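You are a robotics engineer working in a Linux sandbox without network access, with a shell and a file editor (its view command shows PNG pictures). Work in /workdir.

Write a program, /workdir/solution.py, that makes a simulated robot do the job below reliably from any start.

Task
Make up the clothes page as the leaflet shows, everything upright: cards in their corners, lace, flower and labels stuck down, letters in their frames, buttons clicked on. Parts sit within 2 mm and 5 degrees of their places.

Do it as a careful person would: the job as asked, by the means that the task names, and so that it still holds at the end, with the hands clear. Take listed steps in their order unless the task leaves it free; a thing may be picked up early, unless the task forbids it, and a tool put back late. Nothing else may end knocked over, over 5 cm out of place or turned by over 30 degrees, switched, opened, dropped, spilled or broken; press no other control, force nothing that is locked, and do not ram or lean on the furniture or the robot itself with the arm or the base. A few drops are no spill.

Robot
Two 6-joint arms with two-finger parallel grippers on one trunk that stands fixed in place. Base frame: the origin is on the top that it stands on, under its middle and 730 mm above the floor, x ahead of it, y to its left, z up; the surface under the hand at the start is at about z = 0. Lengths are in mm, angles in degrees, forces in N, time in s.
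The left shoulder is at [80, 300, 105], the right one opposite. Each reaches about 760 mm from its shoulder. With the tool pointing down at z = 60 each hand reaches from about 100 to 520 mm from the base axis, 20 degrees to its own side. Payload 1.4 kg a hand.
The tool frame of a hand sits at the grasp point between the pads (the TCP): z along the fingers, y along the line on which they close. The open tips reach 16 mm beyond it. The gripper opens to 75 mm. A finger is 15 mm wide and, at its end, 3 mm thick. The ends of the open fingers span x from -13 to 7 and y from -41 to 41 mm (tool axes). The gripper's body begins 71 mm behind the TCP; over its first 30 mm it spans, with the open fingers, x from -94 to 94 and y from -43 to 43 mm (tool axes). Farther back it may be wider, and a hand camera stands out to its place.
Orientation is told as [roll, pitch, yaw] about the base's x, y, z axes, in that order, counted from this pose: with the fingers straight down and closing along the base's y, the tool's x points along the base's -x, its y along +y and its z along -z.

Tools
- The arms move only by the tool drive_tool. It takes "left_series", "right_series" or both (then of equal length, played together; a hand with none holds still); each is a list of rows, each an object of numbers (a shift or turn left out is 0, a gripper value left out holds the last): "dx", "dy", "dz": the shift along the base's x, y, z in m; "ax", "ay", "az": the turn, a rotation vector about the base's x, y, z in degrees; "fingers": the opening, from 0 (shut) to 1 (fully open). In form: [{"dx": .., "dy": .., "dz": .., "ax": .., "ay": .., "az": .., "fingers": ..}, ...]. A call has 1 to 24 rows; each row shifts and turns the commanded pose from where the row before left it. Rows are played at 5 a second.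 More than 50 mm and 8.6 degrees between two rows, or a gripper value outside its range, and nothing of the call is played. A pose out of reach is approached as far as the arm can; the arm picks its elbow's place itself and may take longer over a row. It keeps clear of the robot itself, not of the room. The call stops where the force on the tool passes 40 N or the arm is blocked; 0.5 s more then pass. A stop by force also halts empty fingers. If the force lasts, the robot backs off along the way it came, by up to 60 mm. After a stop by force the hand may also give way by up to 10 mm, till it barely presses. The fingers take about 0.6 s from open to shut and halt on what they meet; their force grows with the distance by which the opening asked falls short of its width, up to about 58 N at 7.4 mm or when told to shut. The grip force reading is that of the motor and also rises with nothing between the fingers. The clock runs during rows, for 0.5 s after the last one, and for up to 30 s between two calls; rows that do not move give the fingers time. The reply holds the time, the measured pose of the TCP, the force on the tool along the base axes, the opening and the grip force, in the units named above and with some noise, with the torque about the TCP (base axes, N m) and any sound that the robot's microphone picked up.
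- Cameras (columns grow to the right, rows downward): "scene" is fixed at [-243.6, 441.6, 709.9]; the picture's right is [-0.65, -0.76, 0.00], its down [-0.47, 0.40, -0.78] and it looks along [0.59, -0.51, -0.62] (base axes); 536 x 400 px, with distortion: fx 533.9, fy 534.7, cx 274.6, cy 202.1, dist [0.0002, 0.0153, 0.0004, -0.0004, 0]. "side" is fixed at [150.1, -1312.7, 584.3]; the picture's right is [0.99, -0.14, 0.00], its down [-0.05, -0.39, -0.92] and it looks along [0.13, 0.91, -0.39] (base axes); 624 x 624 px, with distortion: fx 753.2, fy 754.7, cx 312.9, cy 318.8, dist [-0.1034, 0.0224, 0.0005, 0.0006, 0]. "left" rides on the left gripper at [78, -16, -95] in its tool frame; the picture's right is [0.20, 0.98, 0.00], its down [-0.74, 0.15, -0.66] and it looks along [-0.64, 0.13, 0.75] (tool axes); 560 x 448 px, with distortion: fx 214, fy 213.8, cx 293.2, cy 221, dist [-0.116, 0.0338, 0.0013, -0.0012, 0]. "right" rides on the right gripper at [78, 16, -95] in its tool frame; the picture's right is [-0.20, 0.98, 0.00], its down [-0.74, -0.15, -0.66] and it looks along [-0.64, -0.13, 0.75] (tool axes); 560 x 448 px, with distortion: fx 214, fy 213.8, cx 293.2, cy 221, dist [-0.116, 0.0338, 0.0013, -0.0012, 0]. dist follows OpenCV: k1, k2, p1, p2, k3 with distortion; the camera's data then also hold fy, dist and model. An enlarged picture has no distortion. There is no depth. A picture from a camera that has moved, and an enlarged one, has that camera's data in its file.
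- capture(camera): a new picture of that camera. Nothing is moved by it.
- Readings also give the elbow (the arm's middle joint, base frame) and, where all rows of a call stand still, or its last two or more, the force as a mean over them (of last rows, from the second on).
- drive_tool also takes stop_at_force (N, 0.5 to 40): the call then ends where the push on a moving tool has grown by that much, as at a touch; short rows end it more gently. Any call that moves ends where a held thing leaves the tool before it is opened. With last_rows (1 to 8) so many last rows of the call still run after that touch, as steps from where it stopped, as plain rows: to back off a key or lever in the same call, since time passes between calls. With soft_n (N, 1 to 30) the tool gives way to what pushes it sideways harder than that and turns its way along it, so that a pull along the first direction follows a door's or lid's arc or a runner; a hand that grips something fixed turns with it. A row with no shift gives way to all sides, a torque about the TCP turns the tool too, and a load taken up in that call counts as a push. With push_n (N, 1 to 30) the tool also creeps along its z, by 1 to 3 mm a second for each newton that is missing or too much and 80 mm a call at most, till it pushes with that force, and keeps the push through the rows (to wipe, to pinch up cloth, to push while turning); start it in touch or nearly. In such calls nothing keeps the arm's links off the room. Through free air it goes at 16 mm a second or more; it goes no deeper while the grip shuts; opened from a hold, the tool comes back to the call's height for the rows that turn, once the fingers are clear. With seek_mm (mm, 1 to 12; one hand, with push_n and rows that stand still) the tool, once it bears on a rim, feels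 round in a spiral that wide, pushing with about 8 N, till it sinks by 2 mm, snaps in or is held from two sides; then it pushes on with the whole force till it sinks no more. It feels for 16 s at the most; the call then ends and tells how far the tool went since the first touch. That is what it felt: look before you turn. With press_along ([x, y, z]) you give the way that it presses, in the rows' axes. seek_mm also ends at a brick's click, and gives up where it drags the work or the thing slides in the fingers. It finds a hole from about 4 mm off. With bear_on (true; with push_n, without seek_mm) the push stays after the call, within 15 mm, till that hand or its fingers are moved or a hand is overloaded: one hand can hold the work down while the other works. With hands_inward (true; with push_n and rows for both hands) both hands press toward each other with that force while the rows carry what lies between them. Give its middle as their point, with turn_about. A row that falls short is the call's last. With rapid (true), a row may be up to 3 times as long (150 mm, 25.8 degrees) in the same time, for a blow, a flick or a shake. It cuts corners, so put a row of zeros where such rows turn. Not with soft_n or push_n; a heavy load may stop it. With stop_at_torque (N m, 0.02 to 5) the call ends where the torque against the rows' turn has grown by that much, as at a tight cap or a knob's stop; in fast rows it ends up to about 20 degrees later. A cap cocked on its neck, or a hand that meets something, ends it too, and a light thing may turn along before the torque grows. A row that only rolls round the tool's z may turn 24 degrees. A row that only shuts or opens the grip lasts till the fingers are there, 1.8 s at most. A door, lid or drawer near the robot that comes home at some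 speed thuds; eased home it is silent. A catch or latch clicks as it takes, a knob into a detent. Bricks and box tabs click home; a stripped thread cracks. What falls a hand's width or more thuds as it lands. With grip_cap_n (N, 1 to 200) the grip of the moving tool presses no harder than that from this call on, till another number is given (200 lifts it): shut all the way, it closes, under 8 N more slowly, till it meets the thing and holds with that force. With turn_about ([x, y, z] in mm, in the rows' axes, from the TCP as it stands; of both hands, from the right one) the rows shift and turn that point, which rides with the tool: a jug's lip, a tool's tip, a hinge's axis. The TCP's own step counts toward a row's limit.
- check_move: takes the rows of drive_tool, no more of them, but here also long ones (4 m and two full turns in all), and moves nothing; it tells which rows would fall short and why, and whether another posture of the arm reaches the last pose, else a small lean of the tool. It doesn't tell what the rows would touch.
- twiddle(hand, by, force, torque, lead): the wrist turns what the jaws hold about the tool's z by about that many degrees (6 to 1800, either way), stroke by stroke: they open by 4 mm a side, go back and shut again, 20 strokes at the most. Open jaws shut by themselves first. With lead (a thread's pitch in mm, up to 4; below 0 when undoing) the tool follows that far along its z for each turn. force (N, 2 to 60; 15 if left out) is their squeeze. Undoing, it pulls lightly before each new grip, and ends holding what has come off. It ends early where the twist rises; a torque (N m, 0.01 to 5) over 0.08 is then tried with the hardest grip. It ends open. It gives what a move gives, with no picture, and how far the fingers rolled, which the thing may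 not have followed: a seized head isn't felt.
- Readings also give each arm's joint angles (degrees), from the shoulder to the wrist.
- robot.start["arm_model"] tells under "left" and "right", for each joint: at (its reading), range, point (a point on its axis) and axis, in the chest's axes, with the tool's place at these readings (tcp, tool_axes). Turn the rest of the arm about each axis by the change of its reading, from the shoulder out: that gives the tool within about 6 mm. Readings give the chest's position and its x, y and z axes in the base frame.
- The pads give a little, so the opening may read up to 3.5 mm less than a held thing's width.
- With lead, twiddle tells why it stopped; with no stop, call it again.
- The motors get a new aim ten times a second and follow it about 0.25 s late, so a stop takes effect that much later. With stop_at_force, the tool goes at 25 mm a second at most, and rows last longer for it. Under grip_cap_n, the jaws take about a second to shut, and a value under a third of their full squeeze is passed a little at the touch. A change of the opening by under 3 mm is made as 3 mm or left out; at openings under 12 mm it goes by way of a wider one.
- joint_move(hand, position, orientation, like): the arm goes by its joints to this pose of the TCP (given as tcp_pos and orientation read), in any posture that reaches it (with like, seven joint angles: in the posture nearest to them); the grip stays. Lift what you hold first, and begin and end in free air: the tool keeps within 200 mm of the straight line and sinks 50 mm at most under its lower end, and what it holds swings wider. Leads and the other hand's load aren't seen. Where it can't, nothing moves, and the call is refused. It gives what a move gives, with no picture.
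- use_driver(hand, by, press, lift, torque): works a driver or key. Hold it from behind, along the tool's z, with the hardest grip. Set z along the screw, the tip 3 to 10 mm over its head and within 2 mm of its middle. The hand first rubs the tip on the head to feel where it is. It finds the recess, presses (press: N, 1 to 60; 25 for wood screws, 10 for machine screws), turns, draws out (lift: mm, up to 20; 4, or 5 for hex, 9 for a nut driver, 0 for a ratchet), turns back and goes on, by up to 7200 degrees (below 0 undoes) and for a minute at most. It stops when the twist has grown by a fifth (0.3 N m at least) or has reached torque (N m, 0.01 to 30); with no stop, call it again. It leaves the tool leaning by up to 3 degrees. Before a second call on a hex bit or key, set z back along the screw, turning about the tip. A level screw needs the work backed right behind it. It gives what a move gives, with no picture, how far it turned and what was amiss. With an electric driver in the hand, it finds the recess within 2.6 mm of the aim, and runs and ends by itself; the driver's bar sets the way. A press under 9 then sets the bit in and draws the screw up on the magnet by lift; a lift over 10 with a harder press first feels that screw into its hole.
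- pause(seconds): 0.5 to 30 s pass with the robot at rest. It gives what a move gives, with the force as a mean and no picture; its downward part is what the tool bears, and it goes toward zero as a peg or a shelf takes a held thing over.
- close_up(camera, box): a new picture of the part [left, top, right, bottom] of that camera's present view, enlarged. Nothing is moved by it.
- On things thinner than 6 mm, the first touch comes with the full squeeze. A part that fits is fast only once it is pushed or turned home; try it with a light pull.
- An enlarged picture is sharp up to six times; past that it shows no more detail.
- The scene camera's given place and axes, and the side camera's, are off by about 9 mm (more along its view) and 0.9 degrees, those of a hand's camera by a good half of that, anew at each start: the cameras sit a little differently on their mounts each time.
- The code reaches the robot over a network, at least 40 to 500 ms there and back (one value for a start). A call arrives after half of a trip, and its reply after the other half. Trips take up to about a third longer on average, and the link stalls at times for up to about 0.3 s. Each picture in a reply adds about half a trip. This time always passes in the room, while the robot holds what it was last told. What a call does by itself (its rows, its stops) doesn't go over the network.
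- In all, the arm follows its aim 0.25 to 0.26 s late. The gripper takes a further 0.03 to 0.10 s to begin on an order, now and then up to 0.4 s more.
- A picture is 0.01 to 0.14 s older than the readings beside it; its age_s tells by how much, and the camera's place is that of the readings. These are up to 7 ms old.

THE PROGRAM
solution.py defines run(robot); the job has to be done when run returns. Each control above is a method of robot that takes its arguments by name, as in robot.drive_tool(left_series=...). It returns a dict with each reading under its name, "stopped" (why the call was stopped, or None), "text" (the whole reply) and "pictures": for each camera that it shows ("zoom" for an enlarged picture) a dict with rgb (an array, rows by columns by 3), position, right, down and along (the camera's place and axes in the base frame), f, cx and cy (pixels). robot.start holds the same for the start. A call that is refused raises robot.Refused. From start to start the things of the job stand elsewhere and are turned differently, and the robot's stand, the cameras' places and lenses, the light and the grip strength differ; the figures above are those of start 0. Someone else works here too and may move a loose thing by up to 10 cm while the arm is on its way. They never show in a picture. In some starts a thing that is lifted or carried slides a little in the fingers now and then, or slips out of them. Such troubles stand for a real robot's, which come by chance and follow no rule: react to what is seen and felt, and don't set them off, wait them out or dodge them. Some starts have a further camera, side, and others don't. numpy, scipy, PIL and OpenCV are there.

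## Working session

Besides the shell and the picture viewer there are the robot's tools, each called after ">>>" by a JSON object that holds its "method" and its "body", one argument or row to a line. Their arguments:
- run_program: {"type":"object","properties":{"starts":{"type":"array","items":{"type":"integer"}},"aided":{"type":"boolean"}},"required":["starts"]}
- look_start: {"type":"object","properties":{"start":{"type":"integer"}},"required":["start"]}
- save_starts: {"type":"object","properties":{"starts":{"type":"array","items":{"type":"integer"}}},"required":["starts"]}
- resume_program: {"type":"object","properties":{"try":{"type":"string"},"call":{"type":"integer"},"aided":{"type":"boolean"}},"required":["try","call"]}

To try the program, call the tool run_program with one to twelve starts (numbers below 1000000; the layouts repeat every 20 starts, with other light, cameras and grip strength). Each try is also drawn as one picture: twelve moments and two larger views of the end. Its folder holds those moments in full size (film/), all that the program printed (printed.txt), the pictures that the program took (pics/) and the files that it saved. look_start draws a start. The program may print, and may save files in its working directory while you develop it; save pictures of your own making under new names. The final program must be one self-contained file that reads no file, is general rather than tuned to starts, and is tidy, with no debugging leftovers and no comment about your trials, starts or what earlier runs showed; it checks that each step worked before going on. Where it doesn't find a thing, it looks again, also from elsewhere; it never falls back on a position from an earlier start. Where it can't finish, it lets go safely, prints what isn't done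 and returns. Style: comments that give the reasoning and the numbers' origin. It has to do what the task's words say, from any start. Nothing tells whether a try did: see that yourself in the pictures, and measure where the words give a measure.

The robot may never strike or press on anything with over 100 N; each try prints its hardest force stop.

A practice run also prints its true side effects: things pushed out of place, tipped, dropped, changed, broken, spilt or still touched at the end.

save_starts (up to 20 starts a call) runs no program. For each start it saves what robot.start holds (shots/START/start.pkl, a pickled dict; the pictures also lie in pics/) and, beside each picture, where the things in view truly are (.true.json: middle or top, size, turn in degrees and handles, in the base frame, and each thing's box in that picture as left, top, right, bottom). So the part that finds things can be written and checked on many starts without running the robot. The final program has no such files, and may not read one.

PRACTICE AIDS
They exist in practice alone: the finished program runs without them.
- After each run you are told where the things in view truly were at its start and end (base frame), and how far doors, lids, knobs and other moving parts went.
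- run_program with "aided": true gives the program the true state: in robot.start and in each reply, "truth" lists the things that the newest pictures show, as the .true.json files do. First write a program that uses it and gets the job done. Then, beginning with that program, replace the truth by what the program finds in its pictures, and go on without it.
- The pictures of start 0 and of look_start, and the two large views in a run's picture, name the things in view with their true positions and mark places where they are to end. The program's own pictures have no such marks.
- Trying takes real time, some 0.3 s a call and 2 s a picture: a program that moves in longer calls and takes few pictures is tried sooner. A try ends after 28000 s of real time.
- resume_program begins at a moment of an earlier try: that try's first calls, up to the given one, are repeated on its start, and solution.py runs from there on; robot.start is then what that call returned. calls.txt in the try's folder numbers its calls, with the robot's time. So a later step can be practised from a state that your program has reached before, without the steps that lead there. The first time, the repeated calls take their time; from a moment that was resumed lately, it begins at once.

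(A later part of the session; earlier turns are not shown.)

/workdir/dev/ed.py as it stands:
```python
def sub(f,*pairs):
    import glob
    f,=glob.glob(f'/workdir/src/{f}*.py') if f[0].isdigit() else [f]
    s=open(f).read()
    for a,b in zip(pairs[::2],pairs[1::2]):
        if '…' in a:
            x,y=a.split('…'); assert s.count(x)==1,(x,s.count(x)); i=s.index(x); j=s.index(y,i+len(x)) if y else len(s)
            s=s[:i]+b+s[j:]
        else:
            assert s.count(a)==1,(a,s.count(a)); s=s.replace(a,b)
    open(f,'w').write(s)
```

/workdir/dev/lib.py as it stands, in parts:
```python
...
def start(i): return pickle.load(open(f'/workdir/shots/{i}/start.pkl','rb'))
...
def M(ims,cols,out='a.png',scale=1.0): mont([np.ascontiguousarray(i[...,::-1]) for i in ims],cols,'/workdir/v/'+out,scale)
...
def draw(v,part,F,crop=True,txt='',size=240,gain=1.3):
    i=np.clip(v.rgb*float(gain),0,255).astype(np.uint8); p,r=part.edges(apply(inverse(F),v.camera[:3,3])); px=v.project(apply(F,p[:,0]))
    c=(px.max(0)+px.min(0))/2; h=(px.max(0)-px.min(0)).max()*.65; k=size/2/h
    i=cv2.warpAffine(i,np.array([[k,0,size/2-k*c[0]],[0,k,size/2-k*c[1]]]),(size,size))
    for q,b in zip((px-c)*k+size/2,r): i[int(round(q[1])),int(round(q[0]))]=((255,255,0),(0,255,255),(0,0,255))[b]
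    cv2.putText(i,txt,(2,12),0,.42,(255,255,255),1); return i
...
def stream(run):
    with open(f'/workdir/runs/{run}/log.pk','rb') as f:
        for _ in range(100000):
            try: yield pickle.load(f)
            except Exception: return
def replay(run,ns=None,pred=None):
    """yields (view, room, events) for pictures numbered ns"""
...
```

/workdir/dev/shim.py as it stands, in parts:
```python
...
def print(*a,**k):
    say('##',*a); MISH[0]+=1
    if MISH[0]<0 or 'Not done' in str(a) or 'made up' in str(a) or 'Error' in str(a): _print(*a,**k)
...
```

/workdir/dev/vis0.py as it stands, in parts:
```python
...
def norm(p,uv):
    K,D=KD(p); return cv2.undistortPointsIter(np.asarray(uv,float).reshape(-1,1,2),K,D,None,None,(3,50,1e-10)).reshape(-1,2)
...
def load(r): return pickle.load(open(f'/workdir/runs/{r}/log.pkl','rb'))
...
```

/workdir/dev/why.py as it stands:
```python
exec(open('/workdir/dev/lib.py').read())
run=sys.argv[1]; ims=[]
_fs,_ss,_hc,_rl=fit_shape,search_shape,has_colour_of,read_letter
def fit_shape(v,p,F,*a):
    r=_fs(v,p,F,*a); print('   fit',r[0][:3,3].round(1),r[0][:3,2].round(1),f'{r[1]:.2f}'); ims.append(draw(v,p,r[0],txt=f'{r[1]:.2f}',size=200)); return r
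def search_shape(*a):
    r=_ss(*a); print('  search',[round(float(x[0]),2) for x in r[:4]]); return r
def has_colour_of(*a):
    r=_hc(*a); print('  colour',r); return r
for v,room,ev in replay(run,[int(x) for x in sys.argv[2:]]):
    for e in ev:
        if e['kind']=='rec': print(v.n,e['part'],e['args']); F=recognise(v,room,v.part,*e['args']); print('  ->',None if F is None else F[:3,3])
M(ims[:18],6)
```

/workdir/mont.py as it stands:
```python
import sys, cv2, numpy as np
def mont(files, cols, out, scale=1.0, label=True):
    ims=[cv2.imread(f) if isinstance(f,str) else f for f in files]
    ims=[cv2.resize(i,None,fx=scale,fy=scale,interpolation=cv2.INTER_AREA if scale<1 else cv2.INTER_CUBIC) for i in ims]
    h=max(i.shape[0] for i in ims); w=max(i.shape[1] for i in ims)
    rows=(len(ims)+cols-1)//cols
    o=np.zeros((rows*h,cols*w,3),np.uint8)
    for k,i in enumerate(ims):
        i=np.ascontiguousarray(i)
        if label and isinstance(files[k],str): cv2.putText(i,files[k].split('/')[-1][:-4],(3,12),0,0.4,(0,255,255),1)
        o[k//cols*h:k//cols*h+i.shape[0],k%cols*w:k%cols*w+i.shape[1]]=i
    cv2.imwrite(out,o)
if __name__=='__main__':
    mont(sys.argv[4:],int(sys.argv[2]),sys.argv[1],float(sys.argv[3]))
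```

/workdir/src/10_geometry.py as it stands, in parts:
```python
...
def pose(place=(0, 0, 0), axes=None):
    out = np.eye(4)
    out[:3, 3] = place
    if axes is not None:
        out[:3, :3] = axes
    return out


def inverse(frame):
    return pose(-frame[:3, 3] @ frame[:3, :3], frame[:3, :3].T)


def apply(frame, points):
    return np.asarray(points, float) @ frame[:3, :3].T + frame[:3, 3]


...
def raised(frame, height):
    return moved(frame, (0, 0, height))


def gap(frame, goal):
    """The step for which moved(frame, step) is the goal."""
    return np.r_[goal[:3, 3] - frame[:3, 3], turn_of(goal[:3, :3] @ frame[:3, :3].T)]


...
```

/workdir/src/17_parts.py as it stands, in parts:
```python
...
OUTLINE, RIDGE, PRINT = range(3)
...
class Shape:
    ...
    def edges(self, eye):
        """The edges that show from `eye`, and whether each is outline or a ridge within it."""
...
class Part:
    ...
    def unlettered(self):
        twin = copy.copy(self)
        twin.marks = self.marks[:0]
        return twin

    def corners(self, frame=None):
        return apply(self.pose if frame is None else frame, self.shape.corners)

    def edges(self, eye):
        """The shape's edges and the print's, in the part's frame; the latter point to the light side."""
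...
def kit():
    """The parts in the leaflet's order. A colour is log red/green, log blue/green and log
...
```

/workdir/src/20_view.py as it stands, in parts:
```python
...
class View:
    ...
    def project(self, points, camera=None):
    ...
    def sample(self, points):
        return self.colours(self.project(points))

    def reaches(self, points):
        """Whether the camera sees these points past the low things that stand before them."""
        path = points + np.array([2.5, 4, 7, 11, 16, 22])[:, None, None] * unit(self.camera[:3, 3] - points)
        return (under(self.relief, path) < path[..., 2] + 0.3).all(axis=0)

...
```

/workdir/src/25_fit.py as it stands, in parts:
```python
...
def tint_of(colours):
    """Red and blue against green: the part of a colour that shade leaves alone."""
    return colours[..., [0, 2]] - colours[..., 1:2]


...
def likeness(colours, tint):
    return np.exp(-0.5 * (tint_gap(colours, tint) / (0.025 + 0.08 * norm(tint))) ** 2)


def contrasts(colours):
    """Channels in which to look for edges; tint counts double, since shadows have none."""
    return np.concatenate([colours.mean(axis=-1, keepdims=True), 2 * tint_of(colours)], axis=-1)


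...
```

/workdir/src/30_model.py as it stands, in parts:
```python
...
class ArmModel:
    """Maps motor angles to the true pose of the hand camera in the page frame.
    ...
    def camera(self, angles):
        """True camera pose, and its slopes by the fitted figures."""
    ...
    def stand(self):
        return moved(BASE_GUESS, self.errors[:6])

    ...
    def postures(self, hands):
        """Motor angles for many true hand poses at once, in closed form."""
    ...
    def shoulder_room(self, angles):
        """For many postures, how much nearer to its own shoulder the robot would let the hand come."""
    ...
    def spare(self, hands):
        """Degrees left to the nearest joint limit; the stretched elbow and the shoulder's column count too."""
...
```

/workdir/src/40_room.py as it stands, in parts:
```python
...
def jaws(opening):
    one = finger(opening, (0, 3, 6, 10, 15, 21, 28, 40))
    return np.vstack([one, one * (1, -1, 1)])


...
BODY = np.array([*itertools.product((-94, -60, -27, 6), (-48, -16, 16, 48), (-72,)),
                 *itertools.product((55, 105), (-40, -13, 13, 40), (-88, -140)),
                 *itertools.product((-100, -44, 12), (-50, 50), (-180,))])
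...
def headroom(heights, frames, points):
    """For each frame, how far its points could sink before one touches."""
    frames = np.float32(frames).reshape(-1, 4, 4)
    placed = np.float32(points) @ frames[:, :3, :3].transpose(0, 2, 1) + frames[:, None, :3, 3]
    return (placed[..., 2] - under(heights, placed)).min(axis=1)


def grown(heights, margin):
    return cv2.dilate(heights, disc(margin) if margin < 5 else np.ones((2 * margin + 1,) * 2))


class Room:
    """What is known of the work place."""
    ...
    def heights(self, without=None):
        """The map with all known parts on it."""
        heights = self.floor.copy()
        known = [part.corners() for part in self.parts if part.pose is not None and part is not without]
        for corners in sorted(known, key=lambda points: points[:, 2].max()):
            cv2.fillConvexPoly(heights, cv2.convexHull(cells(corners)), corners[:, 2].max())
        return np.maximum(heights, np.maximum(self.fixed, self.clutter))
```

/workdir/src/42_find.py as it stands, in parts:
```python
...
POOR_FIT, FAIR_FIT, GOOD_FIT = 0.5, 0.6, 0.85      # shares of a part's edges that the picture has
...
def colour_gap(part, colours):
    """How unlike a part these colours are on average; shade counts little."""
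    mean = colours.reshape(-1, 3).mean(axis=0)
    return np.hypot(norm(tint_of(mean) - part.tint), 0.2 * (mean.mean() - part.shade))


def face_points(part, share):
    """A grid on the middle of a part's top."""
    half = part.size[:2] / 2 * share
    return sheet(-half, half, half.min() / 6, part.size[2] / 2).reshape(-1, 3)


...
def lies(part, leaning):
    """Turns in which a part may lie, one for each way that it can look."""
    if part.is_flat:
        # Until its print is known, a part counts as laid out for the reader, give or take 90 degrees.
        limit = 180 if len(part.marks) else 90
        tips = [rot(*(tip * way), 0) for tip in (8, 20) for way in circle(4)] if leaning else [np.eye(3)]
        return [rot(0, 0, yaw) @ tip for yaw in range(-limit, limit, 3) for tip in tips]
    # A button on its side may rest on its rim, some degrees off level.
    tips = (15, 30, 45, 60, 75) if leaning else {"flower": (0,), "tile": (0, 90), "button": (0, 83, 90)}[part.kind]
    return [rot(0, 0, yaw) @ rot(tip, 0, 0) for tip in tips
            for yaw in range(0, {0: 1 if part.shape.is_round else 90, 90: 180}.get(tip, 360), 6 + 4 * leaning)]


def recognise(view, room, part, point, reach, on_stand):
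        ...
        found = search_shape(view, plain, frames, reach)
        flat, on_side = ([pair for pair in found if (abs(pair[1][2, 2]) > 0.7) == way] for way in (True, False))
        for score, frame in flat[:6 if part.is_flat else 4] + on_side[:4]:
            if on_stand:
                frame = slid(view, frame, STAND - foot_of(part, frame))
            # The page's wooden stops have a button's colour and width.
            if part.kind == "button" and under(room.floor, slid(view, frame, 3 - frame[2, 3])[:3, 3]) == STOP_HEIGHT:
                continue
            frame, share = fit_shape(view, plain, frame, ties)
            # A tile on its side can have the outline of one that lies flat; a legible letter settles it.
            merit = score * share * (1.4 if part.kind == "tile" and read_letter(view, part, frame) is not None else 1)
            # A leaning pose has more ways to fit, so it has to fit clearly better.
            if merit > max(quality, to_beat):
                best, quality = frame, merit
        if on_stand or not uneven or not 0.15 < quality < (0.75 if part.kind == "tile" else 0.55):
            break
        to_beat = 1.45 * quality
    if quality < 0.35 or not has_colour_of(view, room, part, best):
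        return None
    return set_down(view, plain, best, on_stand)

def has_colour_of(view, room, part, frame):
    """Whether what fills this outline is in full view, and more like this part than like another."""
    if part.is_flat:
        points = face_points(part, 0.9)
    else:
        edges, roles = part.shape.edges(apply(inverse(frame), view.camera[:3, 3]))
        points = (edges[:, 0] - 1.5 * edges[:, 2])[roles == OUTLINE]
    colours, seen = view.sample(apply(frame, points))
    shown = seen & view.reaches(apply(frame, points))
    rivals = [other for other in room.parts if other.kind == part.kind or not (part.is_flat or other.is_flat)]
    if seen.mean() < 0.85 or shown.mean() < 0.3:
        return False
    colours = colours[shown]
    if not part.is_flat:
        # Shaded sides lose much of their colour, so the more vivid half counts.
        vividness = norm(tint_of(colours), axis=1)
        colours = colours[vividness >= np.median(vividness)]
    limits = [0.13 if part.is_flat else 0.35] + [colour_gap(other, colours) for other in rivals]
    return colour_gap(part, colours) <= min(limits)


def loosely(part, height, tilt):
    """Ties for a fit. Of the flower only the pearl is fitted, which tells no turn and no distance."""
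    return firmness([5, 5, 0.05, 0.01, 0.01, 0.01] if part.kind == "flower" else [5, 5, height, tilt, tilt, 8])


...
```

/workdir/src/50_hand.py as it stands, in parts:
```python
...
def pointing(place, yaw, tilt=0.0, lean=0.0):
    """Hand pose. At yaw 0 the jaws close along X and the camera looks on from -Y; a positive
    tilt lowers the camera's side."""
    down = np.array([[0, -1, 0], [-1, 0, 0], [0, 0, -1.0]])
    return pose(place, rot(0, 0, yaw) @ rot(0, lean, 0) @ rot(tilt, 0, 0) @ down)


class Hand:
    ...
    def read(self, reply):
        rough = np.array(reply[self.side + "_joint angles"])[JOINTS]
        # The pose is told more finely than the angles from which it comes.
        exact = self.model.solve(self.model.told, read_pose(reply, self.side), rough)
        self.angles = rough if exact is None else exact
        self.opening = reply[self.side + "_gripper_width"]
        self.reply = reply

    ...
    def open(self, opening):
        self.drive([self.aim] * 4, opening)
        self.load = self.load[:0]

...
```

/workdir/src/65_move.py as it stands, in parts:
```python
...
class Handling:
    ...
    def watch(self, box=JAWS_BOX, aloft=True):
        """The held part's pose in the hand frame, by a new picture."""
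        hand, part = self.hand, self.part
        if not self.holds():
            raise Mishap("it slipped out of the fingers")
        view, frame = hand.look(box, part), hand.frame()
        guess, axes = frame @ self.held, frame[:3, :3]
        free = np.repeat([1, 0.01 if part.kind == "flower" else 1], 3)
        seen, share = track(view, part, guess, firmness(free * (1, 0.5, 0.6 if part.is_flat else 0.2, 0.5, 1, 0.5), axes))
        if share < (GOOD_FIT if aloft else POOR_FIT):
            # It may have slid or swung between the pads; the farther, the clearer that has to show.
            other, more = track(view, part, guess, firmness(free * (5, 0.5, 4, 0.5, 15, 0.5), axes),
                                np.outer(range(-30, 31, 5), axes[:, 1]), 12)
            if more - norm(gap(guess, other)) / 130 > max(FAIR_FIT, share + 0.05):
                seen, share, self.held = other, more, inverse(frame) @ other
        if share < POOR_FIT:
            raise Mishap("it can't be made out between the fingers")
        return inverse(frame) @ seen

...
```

```bash
cd /workdir && cat src/40_room.py src/45_fingers.py; cat dev/q.py | head -30; ./lg 020_start23 935 1175 ' press |track|watch|lower|shut' | head -40
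```

```text
# ---------------------------------------------------------------------------------------------
# What the hand must keep clear of
# ---------------------------------------------------------------------------------------------

FULL_OPENING = 75
FINGER_FRONT, FINGER_BACK = 5.7, -6.5    # the flat end of a finger, along the hand's x


def finger(opening, heights):
    """Points on the finger at +y, at these heights over its end. It is a plate with one upright
    edge and one at 45 degrees, 3 mm thick at the end and 24 mm at the root."""
    return np.array([(x, opening / 2 + y, -h) for h in heights
                     for x in np.linspace(FINGER_BACK - h, FINGER_FRONT, 3)
                     for y in (0, np.interp(h, (0, 28, 66), (2.8, 8, 24)))])


def jaws(opening):
    one = finger(opening, (0, 3, 6, 10, 15, 21, 28, 40))
    return np.vstack([one, one * (1, -1, 1)])


# The undersides of the gripper's body, of the camera and of the wrist, in the hand frame.
BODY = np.array([*itertools.product((-94, -60, -27, 6), (-48, -16, 16, 48), (-72,)),
                 *itertools.product((55, 105), (-40, -13, 13, 40), (-88, -140)),
                 *itertools.product((-100, -44, 12), (-50, 50), (-180,))])


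# Height maps of the work place have one cell to the millimetre.
MAP_LOW, MAP_HIGH = np.array([-600, -400]), np.array([640, 400])


def cells(points):
    return np.int32(np.clip(np.asarray(points)[..., :2], MAP_LOW, MAP_HIGH) - MAP_LOW + 0.5)


def under(heights, points):
    at = cells(points)
    return heights[at[..., 1], at[..., 0]]


def headroom(heights, frames, points):
    """For each frame, how far its points could sink before one touches."""
    frames = np.float32(frames).reshape(-1, 4, 4)
    placed = np.float32(points) @ frames[:, :3, :3].transpose(0, 2, 1) + frames[:, None, :3, 3]
    return (placed[..., 2] - under(heights, placed)).min(axis=1)


def grown(heights, margin):
    return cv2.dilate(heights, disc(margin) if margin < 5 else np.ones((2 * margin + 1,) * 2))


class Room:
    """What is known of the work place."""

    def __init__(self, parts):
        self.parts = parts
        self.floor = np.full((MAP_HIGH - MAP_LOW + 1)[::-1], TABLE, np.float32)
        for areas, height in (([MAT_AREA], MAT), ([PAGE_AREA], 0), (STOPS, STOP_HEIGHT), (RIMS, RIM_HEIGHT),
                              ([bar(stud, 2) for stud in STUDS], STUD_HEIGHT)):
            for low, high in areas:
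                cv2.rectangle(self.floor, cells(low), cells(high), height, -1)
        self.fixed = self.floor.copy()
        self.clutter = self.floor.copy()
        self.table = sheet(MAP_LOW, MAP_HIGH, 2, TABLE)
        self.seen, self.bare = np.zeros((2, *self.table.shape[:2]), bool)

    def add(self, corners, height):
        """Enters a thing that stays where it is."""
        top = np.full_like(self.fixed, TABLE)
        cv2.fillConvexPoly(top, cv2.convexHull(cells(corners)), height)
        self.fixed = np.maximum(self.fixed, top)

    def note(self, view):
        """Enters as clutter whatever big patch of the table no picture has shown bare."""
        colours, seen = view.sample(self.table)
        seen &= norm(self.table - view.camera[:3, 3], axis=2) < 420
        self.seen |= seen
        self.bare |= opened(seen & is_bare(blur(colours, 0.7)), 2) > 0
        covered = opened(self.seen & ~self.bare & (self.floor[::2, ::2] == TABLE), 9)
        # Beside the mat that is a crumpled cloth; behind it, the leaflet, leaning back by 30 degrees.
        rise = np.minimum(4 * 2 * cv2.distanceTransform(covered, cv2.DIST_L2, 3), 45)
        x, y, (end, back) = self.table[..., 0], self.table[..., 1], MAT_AREA[1]
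        foot = (covered > 0) & (abs(x) < end) & (y > back) & (y < back + 45)
        if foot.any():
            rise = np.where((x >= x[foot].min()) & (x <= x[foot].max()) & (y > back),
                            1.8 * np.maximum(y - y[foot].min(), 0), rise)
        self.clutter = cv2.resize(np.float32(TABLE + rise), self.floor.shape[::-1])

    def heights(self, without=None):
        """The map with all known parts on it."""
        heights = self.floor.copy()
        known = [part.corners() for part in self.parts if part.pose is not None and part is not without]
        for corners in sorted(known, key=lambda points: points[:, 2].max()):
            cv2.fillConvexPoly(heights, cv2.convexHull(cells(corners)), corners[:, 2].max())
        return np.maximum(heights, np.maximum(self.fixed, self.clutter))


def hide_gripper(view, fingertips, opening):
    """Marks the pixels that show the camera's own gripper."""
    pieces = [finger(opening, heights) * (1, side, 1) for side in (1, -1) for heights in ((0.6, 28), (28, 66, 80))]
    half = max(48, opening / 2 + 25)
    pieces.append(np.array(list(itertools.product((-94, 8), (-half, 0, half), (-68, -125)))))
    for piece in pieces:
        pixels = view.project(apply(view.camera @ fingertips, piece))
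        cv2.fillConvexPoly(view.clear, cv2.convexHull(np.int32(pixels)), 0)
    view.clear = cv2.erode(view.clear, disc(2 + view.focal[0] / 300), borderValue=0)


def measure_fingertips(view, fingertips, opening):
    """Corrects the hand frame in the camera by the dark fingertips in front of the light page."""
    # Seen from the camera, each rounded end peaks 1.8 mm out from its pad and 1.2 mm up.
    peaks = np.array([(FINGER_FRONT, side * (opening / 2 + 1.8), -1.2) for side in (1, -1)])
    window = sheet((-5, -5), (5, 5), 0.05)[..., [2, 0, 1]]
    found = []
    for peak in peaks:
        pixels = view.project(apply(view.camera @ fingertips, peak + window))
        grey = blur(view.at(view.rgb, pixels)[..., 1], 2)
        rows, columns = np.nonzero(cv2.threshold(grey, 0, 1, cv2.THRESH_BINARY_INV | cv2.THRESH_OTSU)[1])
        if not len(rows) or not 30 < rows.max() < 170:
            return fingertips
        found.append(pixels[rows.max(), int(columns[rows > rows.max() - 10].mean())])
    return robust_fit(lambda hand: (view.project(apply(view.camera @ hand, peaks)) - found).ravel(),
                      fingertips, np.diag(np.array([1, 1, 1, 0.4, 0.4, 0.4]) ** -2), 0.8, rounds=12)


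def page_white(view):
    """The colour that this camera gives to the page where it is well lit."""
    pixels = view.project(DOTS + (DOT_PITCH / 2, 0, 0))
    values = view.at(view.rgb, pixels)[view.at(view.clear, pixels) > 0].astype(np.float32) + BLACK
    return np.median(values[values[:, 1] >= np.median(values[:, 1])], axis=0)
exec(open('/workdir/dev/lib.py').read())
run,a,b=sys.argv[1],int(sys.argv[2]),int(sys.argv[3])
np.set_printoptions(precision=1)
for e in stream(run):
    if e['n']>b: break
    if e['kind']=='aim' and e['n']>=a: print(e['n'],e['side'][0],e['q'],e['q']-e['aim'])
 942 text ['heard: snap'] None
 949 id button 3 [85.3 -33.6 3.1] 8 -> [85.6 -34.2 5 0 0 2.2] True d12 b0
 949 PLACED button 3 [-0.4 -0.2 0 0 0 2.2] t 1996.2
 953 id button 4 [338 -174.2 -17] 8 -> [339.1 -174 -17 0.1 0 14.1] True d0 b0
 953 FAILED button 4 [253.1 -100 -22 0.1 0 14.1] t 2004.2
 956 id button 4 [339.1 -174 -17] 8 -> [338.9 -174.3 -17 0.1 0 10.8] True d0 b0
 956 FAILED button 4 [252.9 -100.3 -22 0.1 0 10.8] t 2009.7
 975 id red label [345 0.8 6] 8 -> [345 0.9 6 0 0 0.3] True d0 b0
 978 id letter C [354 0.5 7.8] 8 -> [353.8 0.6 7.5 -6.8 89.8 153] False d0 b0
 978 MOVE letter C right tilt -1 -30 idx 0 2 12 3 slack 2.0 6.0 [198.9 -36.6 5]
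 986 ## red label: the fingers closed to 0.5 mm on its 18.0 mm
 989 id red label [345 0.9 6] 8 -> [345 0.8 6 0 0 0] True d0 b0
 992 id letter C [354.2 -0.1 7.5] 8 -> [354.8 -6.6 19.9 -0.6 -94.6 -151.5] False d0 b0
 992 MOVE letter C right tilt 1 0 idx 0 5 54 0 slack 6.0 6.0 [198.9 -36.6 5]
 997 ## red label: it is not where it was seen
1000 id red label [345 0.8 6] 8 -> [344.9 0.8 6 0 0 0.1] True d0 b0
1003 id letter C [354.8 -6.6 6] 8 -> [358.9 -6 20.3 -3.4 -88.9 -152.5] False d0 b0
1003 MOVE letter C right tilt -4 0 idx 0 4 54 0 slack 6.0 6.0 [198.9 -36.5 5]
1008 ## red label: it is not where it was seen
1011 id red label [344.9 0.8 6] 8 -> [344.9 0.8 6 0 0 0] True d0 b0
1014 id letter C [358.9 -6 19] 8 -> [353.3 -0.2 9.4 -4 89.7 153.7] False d0 b0
1014 MOVE letter C right tilt -1 -30 idx 0 2 12 2 slack 6.0 6.0 [198.9 -36.5 5]
1021 ## red label: the fingers closed to 0.0 mm on its 18.0 mm
1024 id red label [344.9 0.8 6] 8 -> [344.9 0.8 6 0 0 0] True d0 b0
1024 MOVE red label right tilt 0 0 idx 0 0 7 0 slack 6.0 6.0 final
1056 id red label [20.8 -53.8 7.8] 8 -> [20.9 -53.9 8 0 0 -0.1] True d0 b0
1056 PLACED red label [-0.1 0.1 0 0 0 -0.1] t 2219.6
1059 id letter C [351.5 -1.3 9.5] 8 -> None False d0 b0
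1061 id letter C [351.5 -1.3 9.5] 50 -> None False d0 b29
1070 id letter C [359 183 0] 8 -> [361.9 184.8 -13 90 1.6 1.6] False d0 b0
1073 id letter C [361.9 184.8 -13] 8 -> [361.9 184.8 -13 2.2 -126.3 -126.3] False d0 b0
1073 MOVE letter C right tilt 5 5 idx 0 2 19 4 slack 6.0 6.0 [210.9 -36.5 5]
1089 id letter C [212.6 -40 2.8] 8 -> [211.2 -37.8 5 -88.2 -21.4 21.4] True d0 b0
1089 MOVE letter C right tilt -20 35 idx 0 0 14 1 slack 6.0 6.0 [130 -107 6.1]
1097 text ['stopped in row 4 (right hand): the held thing left the tool; the commanded pose is now the measured one'] stopped in row 4 (right hand): the held thing left the tool; the command
1099 ## letter C: stopped in row 4 (right hand): the held thing left the tool; the commanded pose is now the measured one
1102 id letter C [199.2 -18.5 0] 8 -> [201.2 -21.1 2 136.4 117.4 0] True d0 b0
1102 MOVE letter C right tilt 40 -35 idx 0 1 44 1 slack 6.0 6.0 [210.9 -36.5 6.2]
1117 id letter C [212.3 -39.6 5.2] 8 -> [213 -37.2 5 81 -46.6 -46.6] True d0 b0
1118 MOVE letter C left tilt 35 -30 idx 1 0 61 1 slack 6.0 6.0 [-142.9 -47.6 5.2]
```

```bash
cd /workdir && ./lg 020_start23 310 381 ' press |track|watch|lower|shut' | head -12;  ./lg 020_start23 478 500 ' press |watch|lower|shut' | head -8; ./show 020_start23 977 978 992 1003 1059 1073 w=340
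```

```text
 316 id grey label [21.2 -37.4 8.5] 8 -> [21.2 -37 8 0 -0.1 0] True d12 b0
 316 PLACED grey label [0.2 0 0 0 0 0] t 571.2
 380 FAILED red label None t 725.0
 479 id letter C [334.8 -4.3 5] 8 -> None False d0 b0
 481 id red label [345.8 1.7 0] 14 -> [345 0.8 6 -0.1 0 0] True d0 b0
 482 id letter C [334.8 -4.3 5] 50 -> [354.9 0 6.8 2.6 90.9 152] False d0 b28
 482 MOVE letter C right tilt 3 -25 idx 0 2 13 3 slack 6.0 6.0 [192.8 -36.3 5]
 485 track letter C [-0.4 -0.1 0 0 0 0.9] 0.60 d0 b66
 489 ## letter C: the fingers closed to 0.0 mm on its 18.0 mm
 492 id letter C [354.5 -0.1 6.8] 8 -> [353.7 1.7 7.1 -1.1 94.1 149.3] False d0 b0
 492 MOVE letter C right tilt 1 -25 idx 0 2 13 3 slack 6.0 6.0 [192.8 -36.3 5]
```

View /workdir/v/a.png

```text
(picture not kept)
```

```bash
cd /workdir; ./lg 020_start23 40 135 | grep -E "red label|letter C|missing" ; cat > /tmp/sp.py <<'E'
exec(open('/workdir/dev/lib.py').read())
R=[]
for run in sorted(glob.glob('runs/020_*')+glob.glob('runs/013_*')):
    run=run[5:]
    for v,room,ev in replay(run,pred=lambda c,ev:any(e['kind']=='rec' and e['out'] is not None and e['part'][:3] in('let','but') for e in ev)):
        e=[e for e in ev if e['kind']=='rec'][-1]; F=e['out']; p=v.part
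        E,r=p.shape.edges(apply(inverse(F),v.camera[:3,3])); E=E[r==OUTLINE]
        c,seen=v.sample(apply(F,[E[:,0]-1.5*E[:,2],E[:,0]+1.5*E[:,2]]))
        sp=(likeness(c[1],p.tint)>.4)&seen[1]
        sh=fit_shape(v,p.unlettered(),F,loosely(p,.1,.3))[1]
        R.append((sp.mean(),sh,run[:3]+run[9:],v.n,p.name[-5:],F[:3,3].round().astype(int)))
R.sort(key=lambda r:-r[0]); print(len(R))
for r in R[:46]: print(f'{r[0]:.2f} {r[1]:.2f}',*r[2:5],*r[5],end=' | ')
E
python /tmp/sp.py
```

```text
 58 id letter C [-305 33.5 0] 8 -> None False d0 b0
 94 id letter C [339 3.5 0] 8 -> None False d0 b0
 105 id red label [338 4.5 0] 14 -> None True d0 b22
 106 id letter C [333.5 7.5 0] 8 -> [334.8 -4.3 5 90 -0.3 -0.3] False d0 b21
 114 missing ['red label']
487
0.54 1.00 01324 111 ton 3 303 -153 -17 | 0.47 0.99 02023 101 ton 4 338 -174 -17 | 0.44 0.98 01336 100 ton 3 322 -168 -17 | 0.35 0.99 02025 104 ton 3 326 -152 -17 | 0.34 1.00 02036 101 ton 3 322 -168 -17 | 0.32 0.96 01322 108 ton 4 356 -164 -17 | 0.27 0.72 02036 731 ton 1 -19 -169 -13 | 0.25 0.99 01324 117 ton 4 360 -162 -17 | 0.22 0.56 02023 482 ter C 355 0 7 | 0.21 0.98 01325 101 ton 3 326 -152 -17 | 0.18 0.99 02030 104 ton 4 258 -151 -17 | 0.17 0.99 01320 851 ton 4 385 -89 1 | 0.17 1.00 02027 101 ton 4 282 -128 1 | 0.16 0.65 02023 815 ter C 354 -6 20 | 0.15 0.66 02023 106 ter C 335 -4 5 | 0.15 0.65 02023 788 ter C 355 -7 20 | 0.15 0.61 02023 992 ter C 355 -7 20 | 0.14 0.99 02026 92 ton 4 342 -149 -17 | 0.12 0.68 02023 500 ter C 353 0 8 | 0.11 0.57 02023 492 ter C 354 2 7 | 0.11 0.69 02023 807 ter C 353 1 7 | 0.11 0.78 02039 817 ton 4 -223 9 4 | 0.10 0.58 02023 796 ter C 356 0 8 | 0.10 1.00 01324 642 ton 1 199 -130 1 | 0.10 0.97 02030 949 ton 4 251 -150 -17 | 0.09 0.67 02023 777 ter C 354 1 8 | 0.09 0.52 02023 823 ter C 355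 2 7 | 0.09 0.59 02023 1003 ter C 359 -6 20 | 0.09 1.00 01326 93 ton 4 342 -149 -17 | 0.09 0.99 02027 802 ton 4 283 -128 1 | 0.09 0.99 02036 714 ton 1 -20 -169 -14 | 0.08 0.68 02023 978 ter C 354 1 8 | 0.08 0.72 02023 1014 ter C 353 0 9 | 0.08 0.70 02036 723 ton 1 -19 -170 -13 | 0.08 0.82 02039 173 ton 4 -351 26 0 | 0.07 0.75 02023 833 ter C 354 0 8 | 0.07 1.00 01324 108 ton 1 198 -130 1 | 0.07 0.62 01336 69 ton 1 -20 -169 -13 | 0.05 1.00 02030 972 ton 4 251 -150 -17 | 0.04 0.99 02030 67 ton 1 14 -127 1 | 0.04 0.98 02030 839 ton 1 14 -128 1 | 0.04 0.99 02030 938 ton 4 255 -151 -17 | 0.04 0.99 02030 952 ton 4 251 -150 -17 | 0.04 1.00 02030 975 ton 4 251 -150 -17 | 0.04 1.00 02038 827 ton 3 187 -174 -17 | 0.04 1.00 02039 66 ton 1 69 -125 1 | 
```

```bash
cd /workdir && python - <<'E'
s=open('/tmp/sp.py').read()
s=s.replace("        R.append(","        if sh<.86 and not (run=='020_start23' and p.name=='letter C' and F[0,3]>330): I.append(draw(v,p,F,txt=f'{run[1:3]} {run[9:]} {v.n} {sh:.2f}',size=150,gain=1.1))\n        R.append(").replace("R=[]","R=[];I=[]")
s=s[:s.index('R.sort')]+"print(len(I)); M(I[:42],7)"
open('/tmp/sp2.py','w').write(s)
E
python dev/why.py 020_start23 105 | tail -12; python /tmp/sp2.py
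```

```text
  colour False
  -> None
105 red label (array([338. ,   4.5,   0. ]), 14, False)
  search [0.55, 0.54, 0.53, 0.53]
   fit [344.2   6.    1.5] [ 0. -0.  1.] 1.00
   fit [344.3   6.    1.5] [ 0. -0.  1.] 1.00
   fit [344.3   6.    1.5] [-0. -0.  1.] 1.00
   fit [344.3   5.8   1.7] [ 0. -0.  1.] 1.00
   fit [344.3   5.9   1.6] [ 0. -0.  1.] 1.00
   fit [344.3   5.9   1.6] [ 0. -0.  1.] 1.00
  colour False
  -> None
29
```

View /workdir/v/a.png

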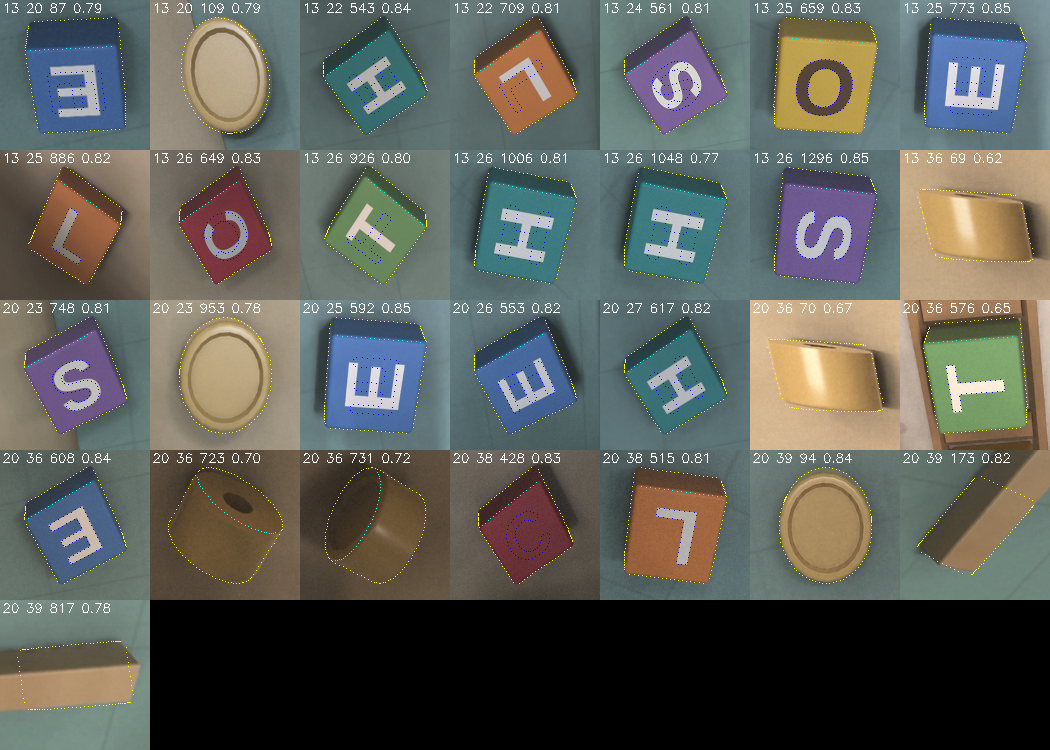

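```bash
cd /workdir && python - <<'E'
s=open('/tmp/sp.py').read()
s=s.replace("sp=(likeness(c[1],p.tint)>.4)&seen[1]","sp=(norm(contrasts(c[0]-c[1])*(.6,1,1),axis=1)<.09)&seen[1]").replace("1.5*E","1.0*E").replace("R[:46]","R[:34]").replace("*r[5],","")
open('/tmp/sp3.py','w').write(s)
E
python /tmp/sp3.py; cat > /tmp/cg.py <<'E'
exec(open('/workdir/dev/lib.py').read())
R=collections.defaultdict(list)
for run in sorted(glob.glob('runs/020_*')+glob.glob('runs/013_*')):
    run=run[5:]
    for v,room,ev in replay(run,pred=lambda c,ev:any(e['kind']=='rec' and (e['out'] is not None or (run[-2:],c['n'])==('23',105)) and e['part'][:5] not in('lette','butto','flowe') for e in ev)):
        e=[e for e in ev if e['kind']=='rec'][-1]; F=e['out']; p=v.part
        if F is None: F=pose((344.3,6,1.5))
        m=v.sample(apply(F,face_points(p,.9)))[0].mean(0); R[p.name].append(np.r_[tint_of(m),m.mean(),colour_gap(p,m)])
print()
for k,v in R.items(): v=np.array(v); print(k,len(v),v.min(0),v.max(0))
E
python /tmp/cg.py
```

```text
487
0.45 0.66 02023 106 ter C | 0.40 1.00 01324 92 ter S | 0.40 1.00 02027 582 ter H | 0.37 1.00 02023 1073 ter C | 0.36 1.00 02030 560 ter L | 0.35 1.00 01322 319 ter C | 0.33 1.00 02039 113 ter S | 0.32 1.00 02027 112 ter H | 0.31 1.00 02030 116 ter L | 0.30 1.00 01322 88 ter C | 0.30 1.00 01326 1225 ter O | 0.29 1.00 02038 87 ter S | 0.23 0.99 01326 825 ter O | 0.20 0.99 01326 814 ter O | 0.16 0.56 02023 482 ter C | 0.15 0.82 02039 173 ton 4 | 0.15 0.65 02023 788 ter C | 0.14 1.00 01336 116 ter L | 0.14 1.00 02036 117 ter L | 0.14 1.00 02038 657 ter S | 0.13 0.99 02039 462 ter L | 0.13 0.65 02023 815 ter C | 0.13 0.61 02023 992 ter C | 0.13 0.78 02039 817 ton 4 | 0.12 1.00 01326 859 ter O | 0.12 0.98 02039 112 ter L | 0.09 0.93 02027 55 ter E | 0.08 0.68 02023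 500 ter C | 0.07 0.96 01326 1062 ter H | 0.07 0.52 02023 823 ter C | 0.07 0.68 02023 978 ter C | 0.07 0.59 02023 1003 ter C | 0.07 0.72 02023 1014 ter C | 0.06 0.57 02023 492 ter C | 
outfit card 35 [ 0.23  0.09 -0.69  0.01] [ 0.26  0.11 -0.35  0.06]
style card 29 [ 0.01  0.02 -0.3   0.01] [0.1  0.04 0.03 0.05]
lace 49 [ 0.05  0.03 -0.6   0.  ] [0.08 0.04 0.12 0.08]
brands card 29 [ 0.09 -0.17 -0.53  0.01] [ 0.12 -0.15 -0.23  0.03]
floral card 30 [ 0.23 -0.05 -0.4   0.01] [ 0.26 -0.04 -0.13  0.04]
grey label 34 [-0.04  0.04 -0.62  0.01] [-0.01  0.06 -0.35  0.03]
black label 36 [-0.03 -0.01 -1.19  0.01] [ 0.01  0.02 -0.93  0.04]
red label 37 [ 0.58  0.08 -0.8   0.01] [ 0.78  0.11 -0.46  0.15]
```

```bash
cd /workdir && python - <<'E'
exec(open('/workdir/dev/ed.py').read())
sub('42','''            frame, share = fit_shape(view, plain, frame, ties)
''','''            frame, share = fit_shape(view, plain, frame, ties)
            if part.tumbles and share - 3 * runs_on(view, part, frame) < POOR_FIT:
                share /= 2      # the end of something longer, such as a label or a strip of wood
''',
'''def has_colour_of(''','''def rim_points(view, part, frame, inset):
    """Points that lie this far within a part's outline."""
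    edges, roles = part.shape.edges(apply(inverse(frame), view.camera[:3, 3]))
    return apply(frame, (edges[:, 0] - inset * edges[:, 2])[roles == OUTLINE])


def runs_on(view, part, frame):
    """The share of an outline that has the same colour on both sides."""
    points = [rim_points(view, part, frame, inset) for inset in (1, -1)]
    (inside, outside), seen = view.sample(np.array(points))
    return np.mean((norm(contrasts(inside - outside) * (0.6, 1, 1), axis=1) < 0.09) & seen[1] & view.reaches(points[0]))


def has_colour_of(''',
'''    if part.is_flat:
        points = face_points(part, 0.9)…    rivals = ''','''    points = apply(frame, face_points(part, 0.9)) if part.is_flat else rim_points(view, part, frame, 1.5)
    colours, seen = view.sample(points)
    shown = seen & view.reaches(points)
''','limits = [0.13 if part.is_flat else 0.35]','limits = [0.12 + 0.2 * norm(part.tint) if part.is_flat else 0.35]')
sub('65','''            if more - norm(gap(guess, other)) / 130 > max(FAIR_FIT, share + 0.05):
''','''            shift = norm(view.project(part.corners(other)) - view.project(part.corners(guess)), axis=1).mean()
            if shift > view.focal[0] / 100 and more - norm(gap(guess, other)) / 130 > max(FAIR_FIT, share + 0.05):
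''','''the farther, the clearer that has to show.''','''the farther, the clearer that has to show.
            # Size alone is no sign of that: it must have shifted by a millimetre in the picture.''')
E
cat dev/recdiff.py; cat > /tmp/nb.py <<'E'
exec(open('/workdir/dev/lib.py').read())
np.set_printoptions(precision=0)
run,pt=sys.argv[1],np.array(sys.argv[2:4]+['-19'],float)
S=pickle.load(open(f'runs/{run}/start.pkl','rb')); m=ArmModel(S,'right')
for e in stream(run):
    if e['kind']=='pic' and e['side']=='right': m.errors,m.fingertips=e['errors'],e['tips']
    if e['kind']=='room': H=np.maximum(np.float32(e['fixed']),np.float32(e['clutter']))
foot=apply(m.stand(),m.points[0])[:2]; print(foot,norm(pt[:2]-foot),m.low,m.high,m.errors[6:12]); W=grown(H,10); T=grown(H,2)
d=pt[:2]-foot; y0=np.degrees(np.arctan2(-d[0],d[1]))
for yaw in range(-120,121,20):
    o=[]
    for tilt in range(-50,51,10):
        P=pointing(pt,y0+yaw,tilt); a=m.postures(P); sp=min(m.spare(P)[0],m.spare(raised(P,35))[0]); lim=np.minimum(a[0]-m.low,m.high-a[0])
        why='S' if m.shoulder_room(a)[0]/4<lim.min() else str(lim.argmin()+1)
        o.append(f"{sp:4.0f}{'jJ'[0] if why!='S' else ' '}{why}{'B' if headroom(W,P,BODY)[0]<4 else 'f' if headroom(T,P,jaws(23))[0]<.7 else ' '}")
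    print(f'{yaw:4d}',*o)
E
python /tmp/nb.py 020_start38 187 -174
```

```text
exec(open('/workdir/dev/lib.py').read())
n=0
for run in sys.argv[1:]:
  for v,room,ev in replay(run,pred=lambda c,ev:any(e['kind']=='rec' and e['marks'] is None and e['args'][1]<20 for e in ev)):
    for e in ev:
      if e['kind']=='rec':
        F=recognise(v,room,v.part,*e['args']); o=e['out']; n+=1
        if (F is None)!=(o is None) or (F is not None and norm((F-o)[:3,3])>.5): print(run[-2:],v.n,e['part'],None if o is None else o[:3,3].round(),'->',None if F is None else F[:3,3].round(),end='; ')
print(n)
[ 231. -269.] 104.74081262994666 [-148.  -88.    2.  -88.    2. -118.] [173. 118. 175.  88. 178. 118.] [0. 0. 0. 2. 1. 1.]
-120   -8 SB   -8 SB   -9 SB   -9 SB  -10 SB  -10 SB   -9 SB  -13j6B  -25j6B  -35j6B  -42j6B
-100   -2 SB   -3 SB   -4 SB   -5 SB   -6 SB   -6 SB   -7 SB   -7 S   -10j6B  -24j6B  -34j6B
 -80    3 SB    2 SB    1 SB   -0 Sf   -2 S    -3 SB   -5 SB   -6 SB   -6 SB  -11j6B  -26j6B
 -60    7 SB    6 SB    5 SB    3 SB    1 SB   -1 SB   -3 SB   -5 SB   -6 SB   -7 SB  -17j6B
 -40    6 SB   10 SB    7 SB    4 SB    3 SB    1 SB   -2 SB   -5 SB   -7 SB   -8 SB   -9 SB
 -20    4j4B    9 SB    5 SB    0 SB   -3 SB   -5 SB   -4 SB   -4 SB   -7 SB   -9 SB  -13 SB
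   0    4j4B    8 SB    3 SB   -3 SB   -8 SB  -12 SB  -12 SB  -10 SB   -8 SB  -11 SB  -62j6B
  20    4 SB    7 SB    1 SB   -5 SB  -10 SB  -14 SB  -12 SB   -9 SB   -7 SB   -9 SB  -13 SB
  40    6 SB    5 SB    0 SB   -4 SB   -6 SB   -6 SB   -4 SB   -5 SB   -7 SB   -8 SB   -9j6B
  60    7 SB    4 SB    1 SB   -0 SB   -0 SB   -1 SB   -3 SB   -5 SB   -6 SB   -7 SB  -18j6B
  80    3 SB    2 SB    1 SB   -0 S    -2 S    -4 SB   -5 SB   -6 S    -6 SB  -13j6B  -28j6B
 100   -2 SB   -3 SB   -4 SB   -5 SB   -6 SB   -7 SB   -7 SB   -7 SB  -12j6B  -25j6B  -36j6B
 120   -8 SB   -8 SB   -9 SB   -9 SB  -10 SB  -10 SB   -9 SB  -14j6B  -27j6B  -36j6B  -44j6B
```

```bash
cd /workdir; python dev/recdiff.py 020_start23 020_start39 020_start36 013_start26 | cut -c1-1500; cat > /tmp/nb2.py <<'E'
exec(open('/workdir/dev/lib.py').read())
np.set_printoptions(precision=0)
class HH:
    def __init__(s,m,side): s.model,s.side,s.outward=m,side,1 if side=='right' else -1
    def foot(s): return apply(s.model.stand(),s.model.points[0])[:2]
def setup(run):
    S=pickle.load(open(f'runs/{run}/start.pkl','rb')); Mo={k:ArmModel(S,k) for k in('right','left')}; P=kit(); room=Room(P)
    for e in stream(run):
        if e['kind']=='pic': m=Mo[e['side']]; m.errors,m.fingertips=e['errors'],e['tips']
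        if e['kind']=='room': room.fixed,room.clutter=np.float32(e['fixed']),np.float32(e['clutter']); break
    return P,room,[HH(m,k) for k,m in Mo.items()]
E
cp /tmp/nb2.py dev/setup.py; cat >> /tmp/nb2.py <<'E'
for s in (23,25,26,27,30,36,38,39):
    P,room,Hs=setup(f'020_start{s}'); print(s,[h.foot() for h in Hs],end=';')
P,room,Hs=setup('020_start38'); m=Hs[1].model; H=room.heights(); W=grown(H,10); pt=np.array([187,-174,-19.]); print()
for t in (15,20,25,30,35): G=pointing(pt,-80,t); print(t,m.postures(G)[0],m.spare(G),m.spare(raised(G,35)),headroom(W,G,BODY))
E
python /tmp/nb2.py
```

```text
23 106 letter C [335.  -4.   5.] -> None; 23 492 letter C [354.   2.   7.] -> None; 23 788 letter C [355.  -7.  20.] -> [356.   1.   7.]; 23 796 letter C [356.   0.   8.] -> None; 23 823 letter C [355.   2.   7.] -> None; 23 833 letter C [354.   0.   8.] -> [353.   1.   8.]; 23 992 letter C [355.  -7.  20.] -> [356.   1.   7.]; 23 1003 letter C [359.  -6.  20.] -> None; 23 1014 letter C [353.  -0.   9.] -> [354.   0.   9.]; 39 173 button 4 [-351.   26.    0.] -> None; 39 817 button 4 [-223.    9.    4.] -> None; 26 106 letter O [403. 146. -12.] -> None; 26 808 letter O None -> [404. 147. -16.]; 26 810 letter O None -> [404. 147. -16.]; 26 817 letter O None -> [404. 147. -16.]; 26 819 letter O None -> [404. 147. -16.]; 26 828 letter O None -> [404. 147. -16.]; 26 830 letter O None -> [404. 147. -16.]; 26 856 letter O None -> [404. 147. -16.]; 26 862 letter O None -> [404. 147. -16.]; 26 864 letter O None -> [404. 147. -16.]; 213
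23 [array([ 329., -266.]), array([-273., -265.])];25 [array([ 280., -304.]), array([-328., -278.])];26 [array([ 234., -276.]), array([-373., -253.])];27 [array([ 231., -277.]), array([-371., -269.])];30 [array([ 234., -285.]), array([-372., -268.])];36 [array([ 278., -282.]), array([-320., -287.])];38 [array([ 230., -269.]), array([-367., -275.])];39 [array([ 230., -287.]), array([-368., -269.])];
15 [79. 73. 13. 78. 88.  0.] [-17.] [-17.] [-52.]
20 [79. 72. 13. 74. 88.  0.] [-17.] [-17.] [-41.]
25 [79. 57. 44. 53. 88.  1.] [14.] [2.] [-38.]
30 [79. 50. 59. 40. 88.  1.] [29.] [22.] [-37.]
35 [79. 44. 71. 29. 88.  1.] [31.] [31.] [-36.]
```

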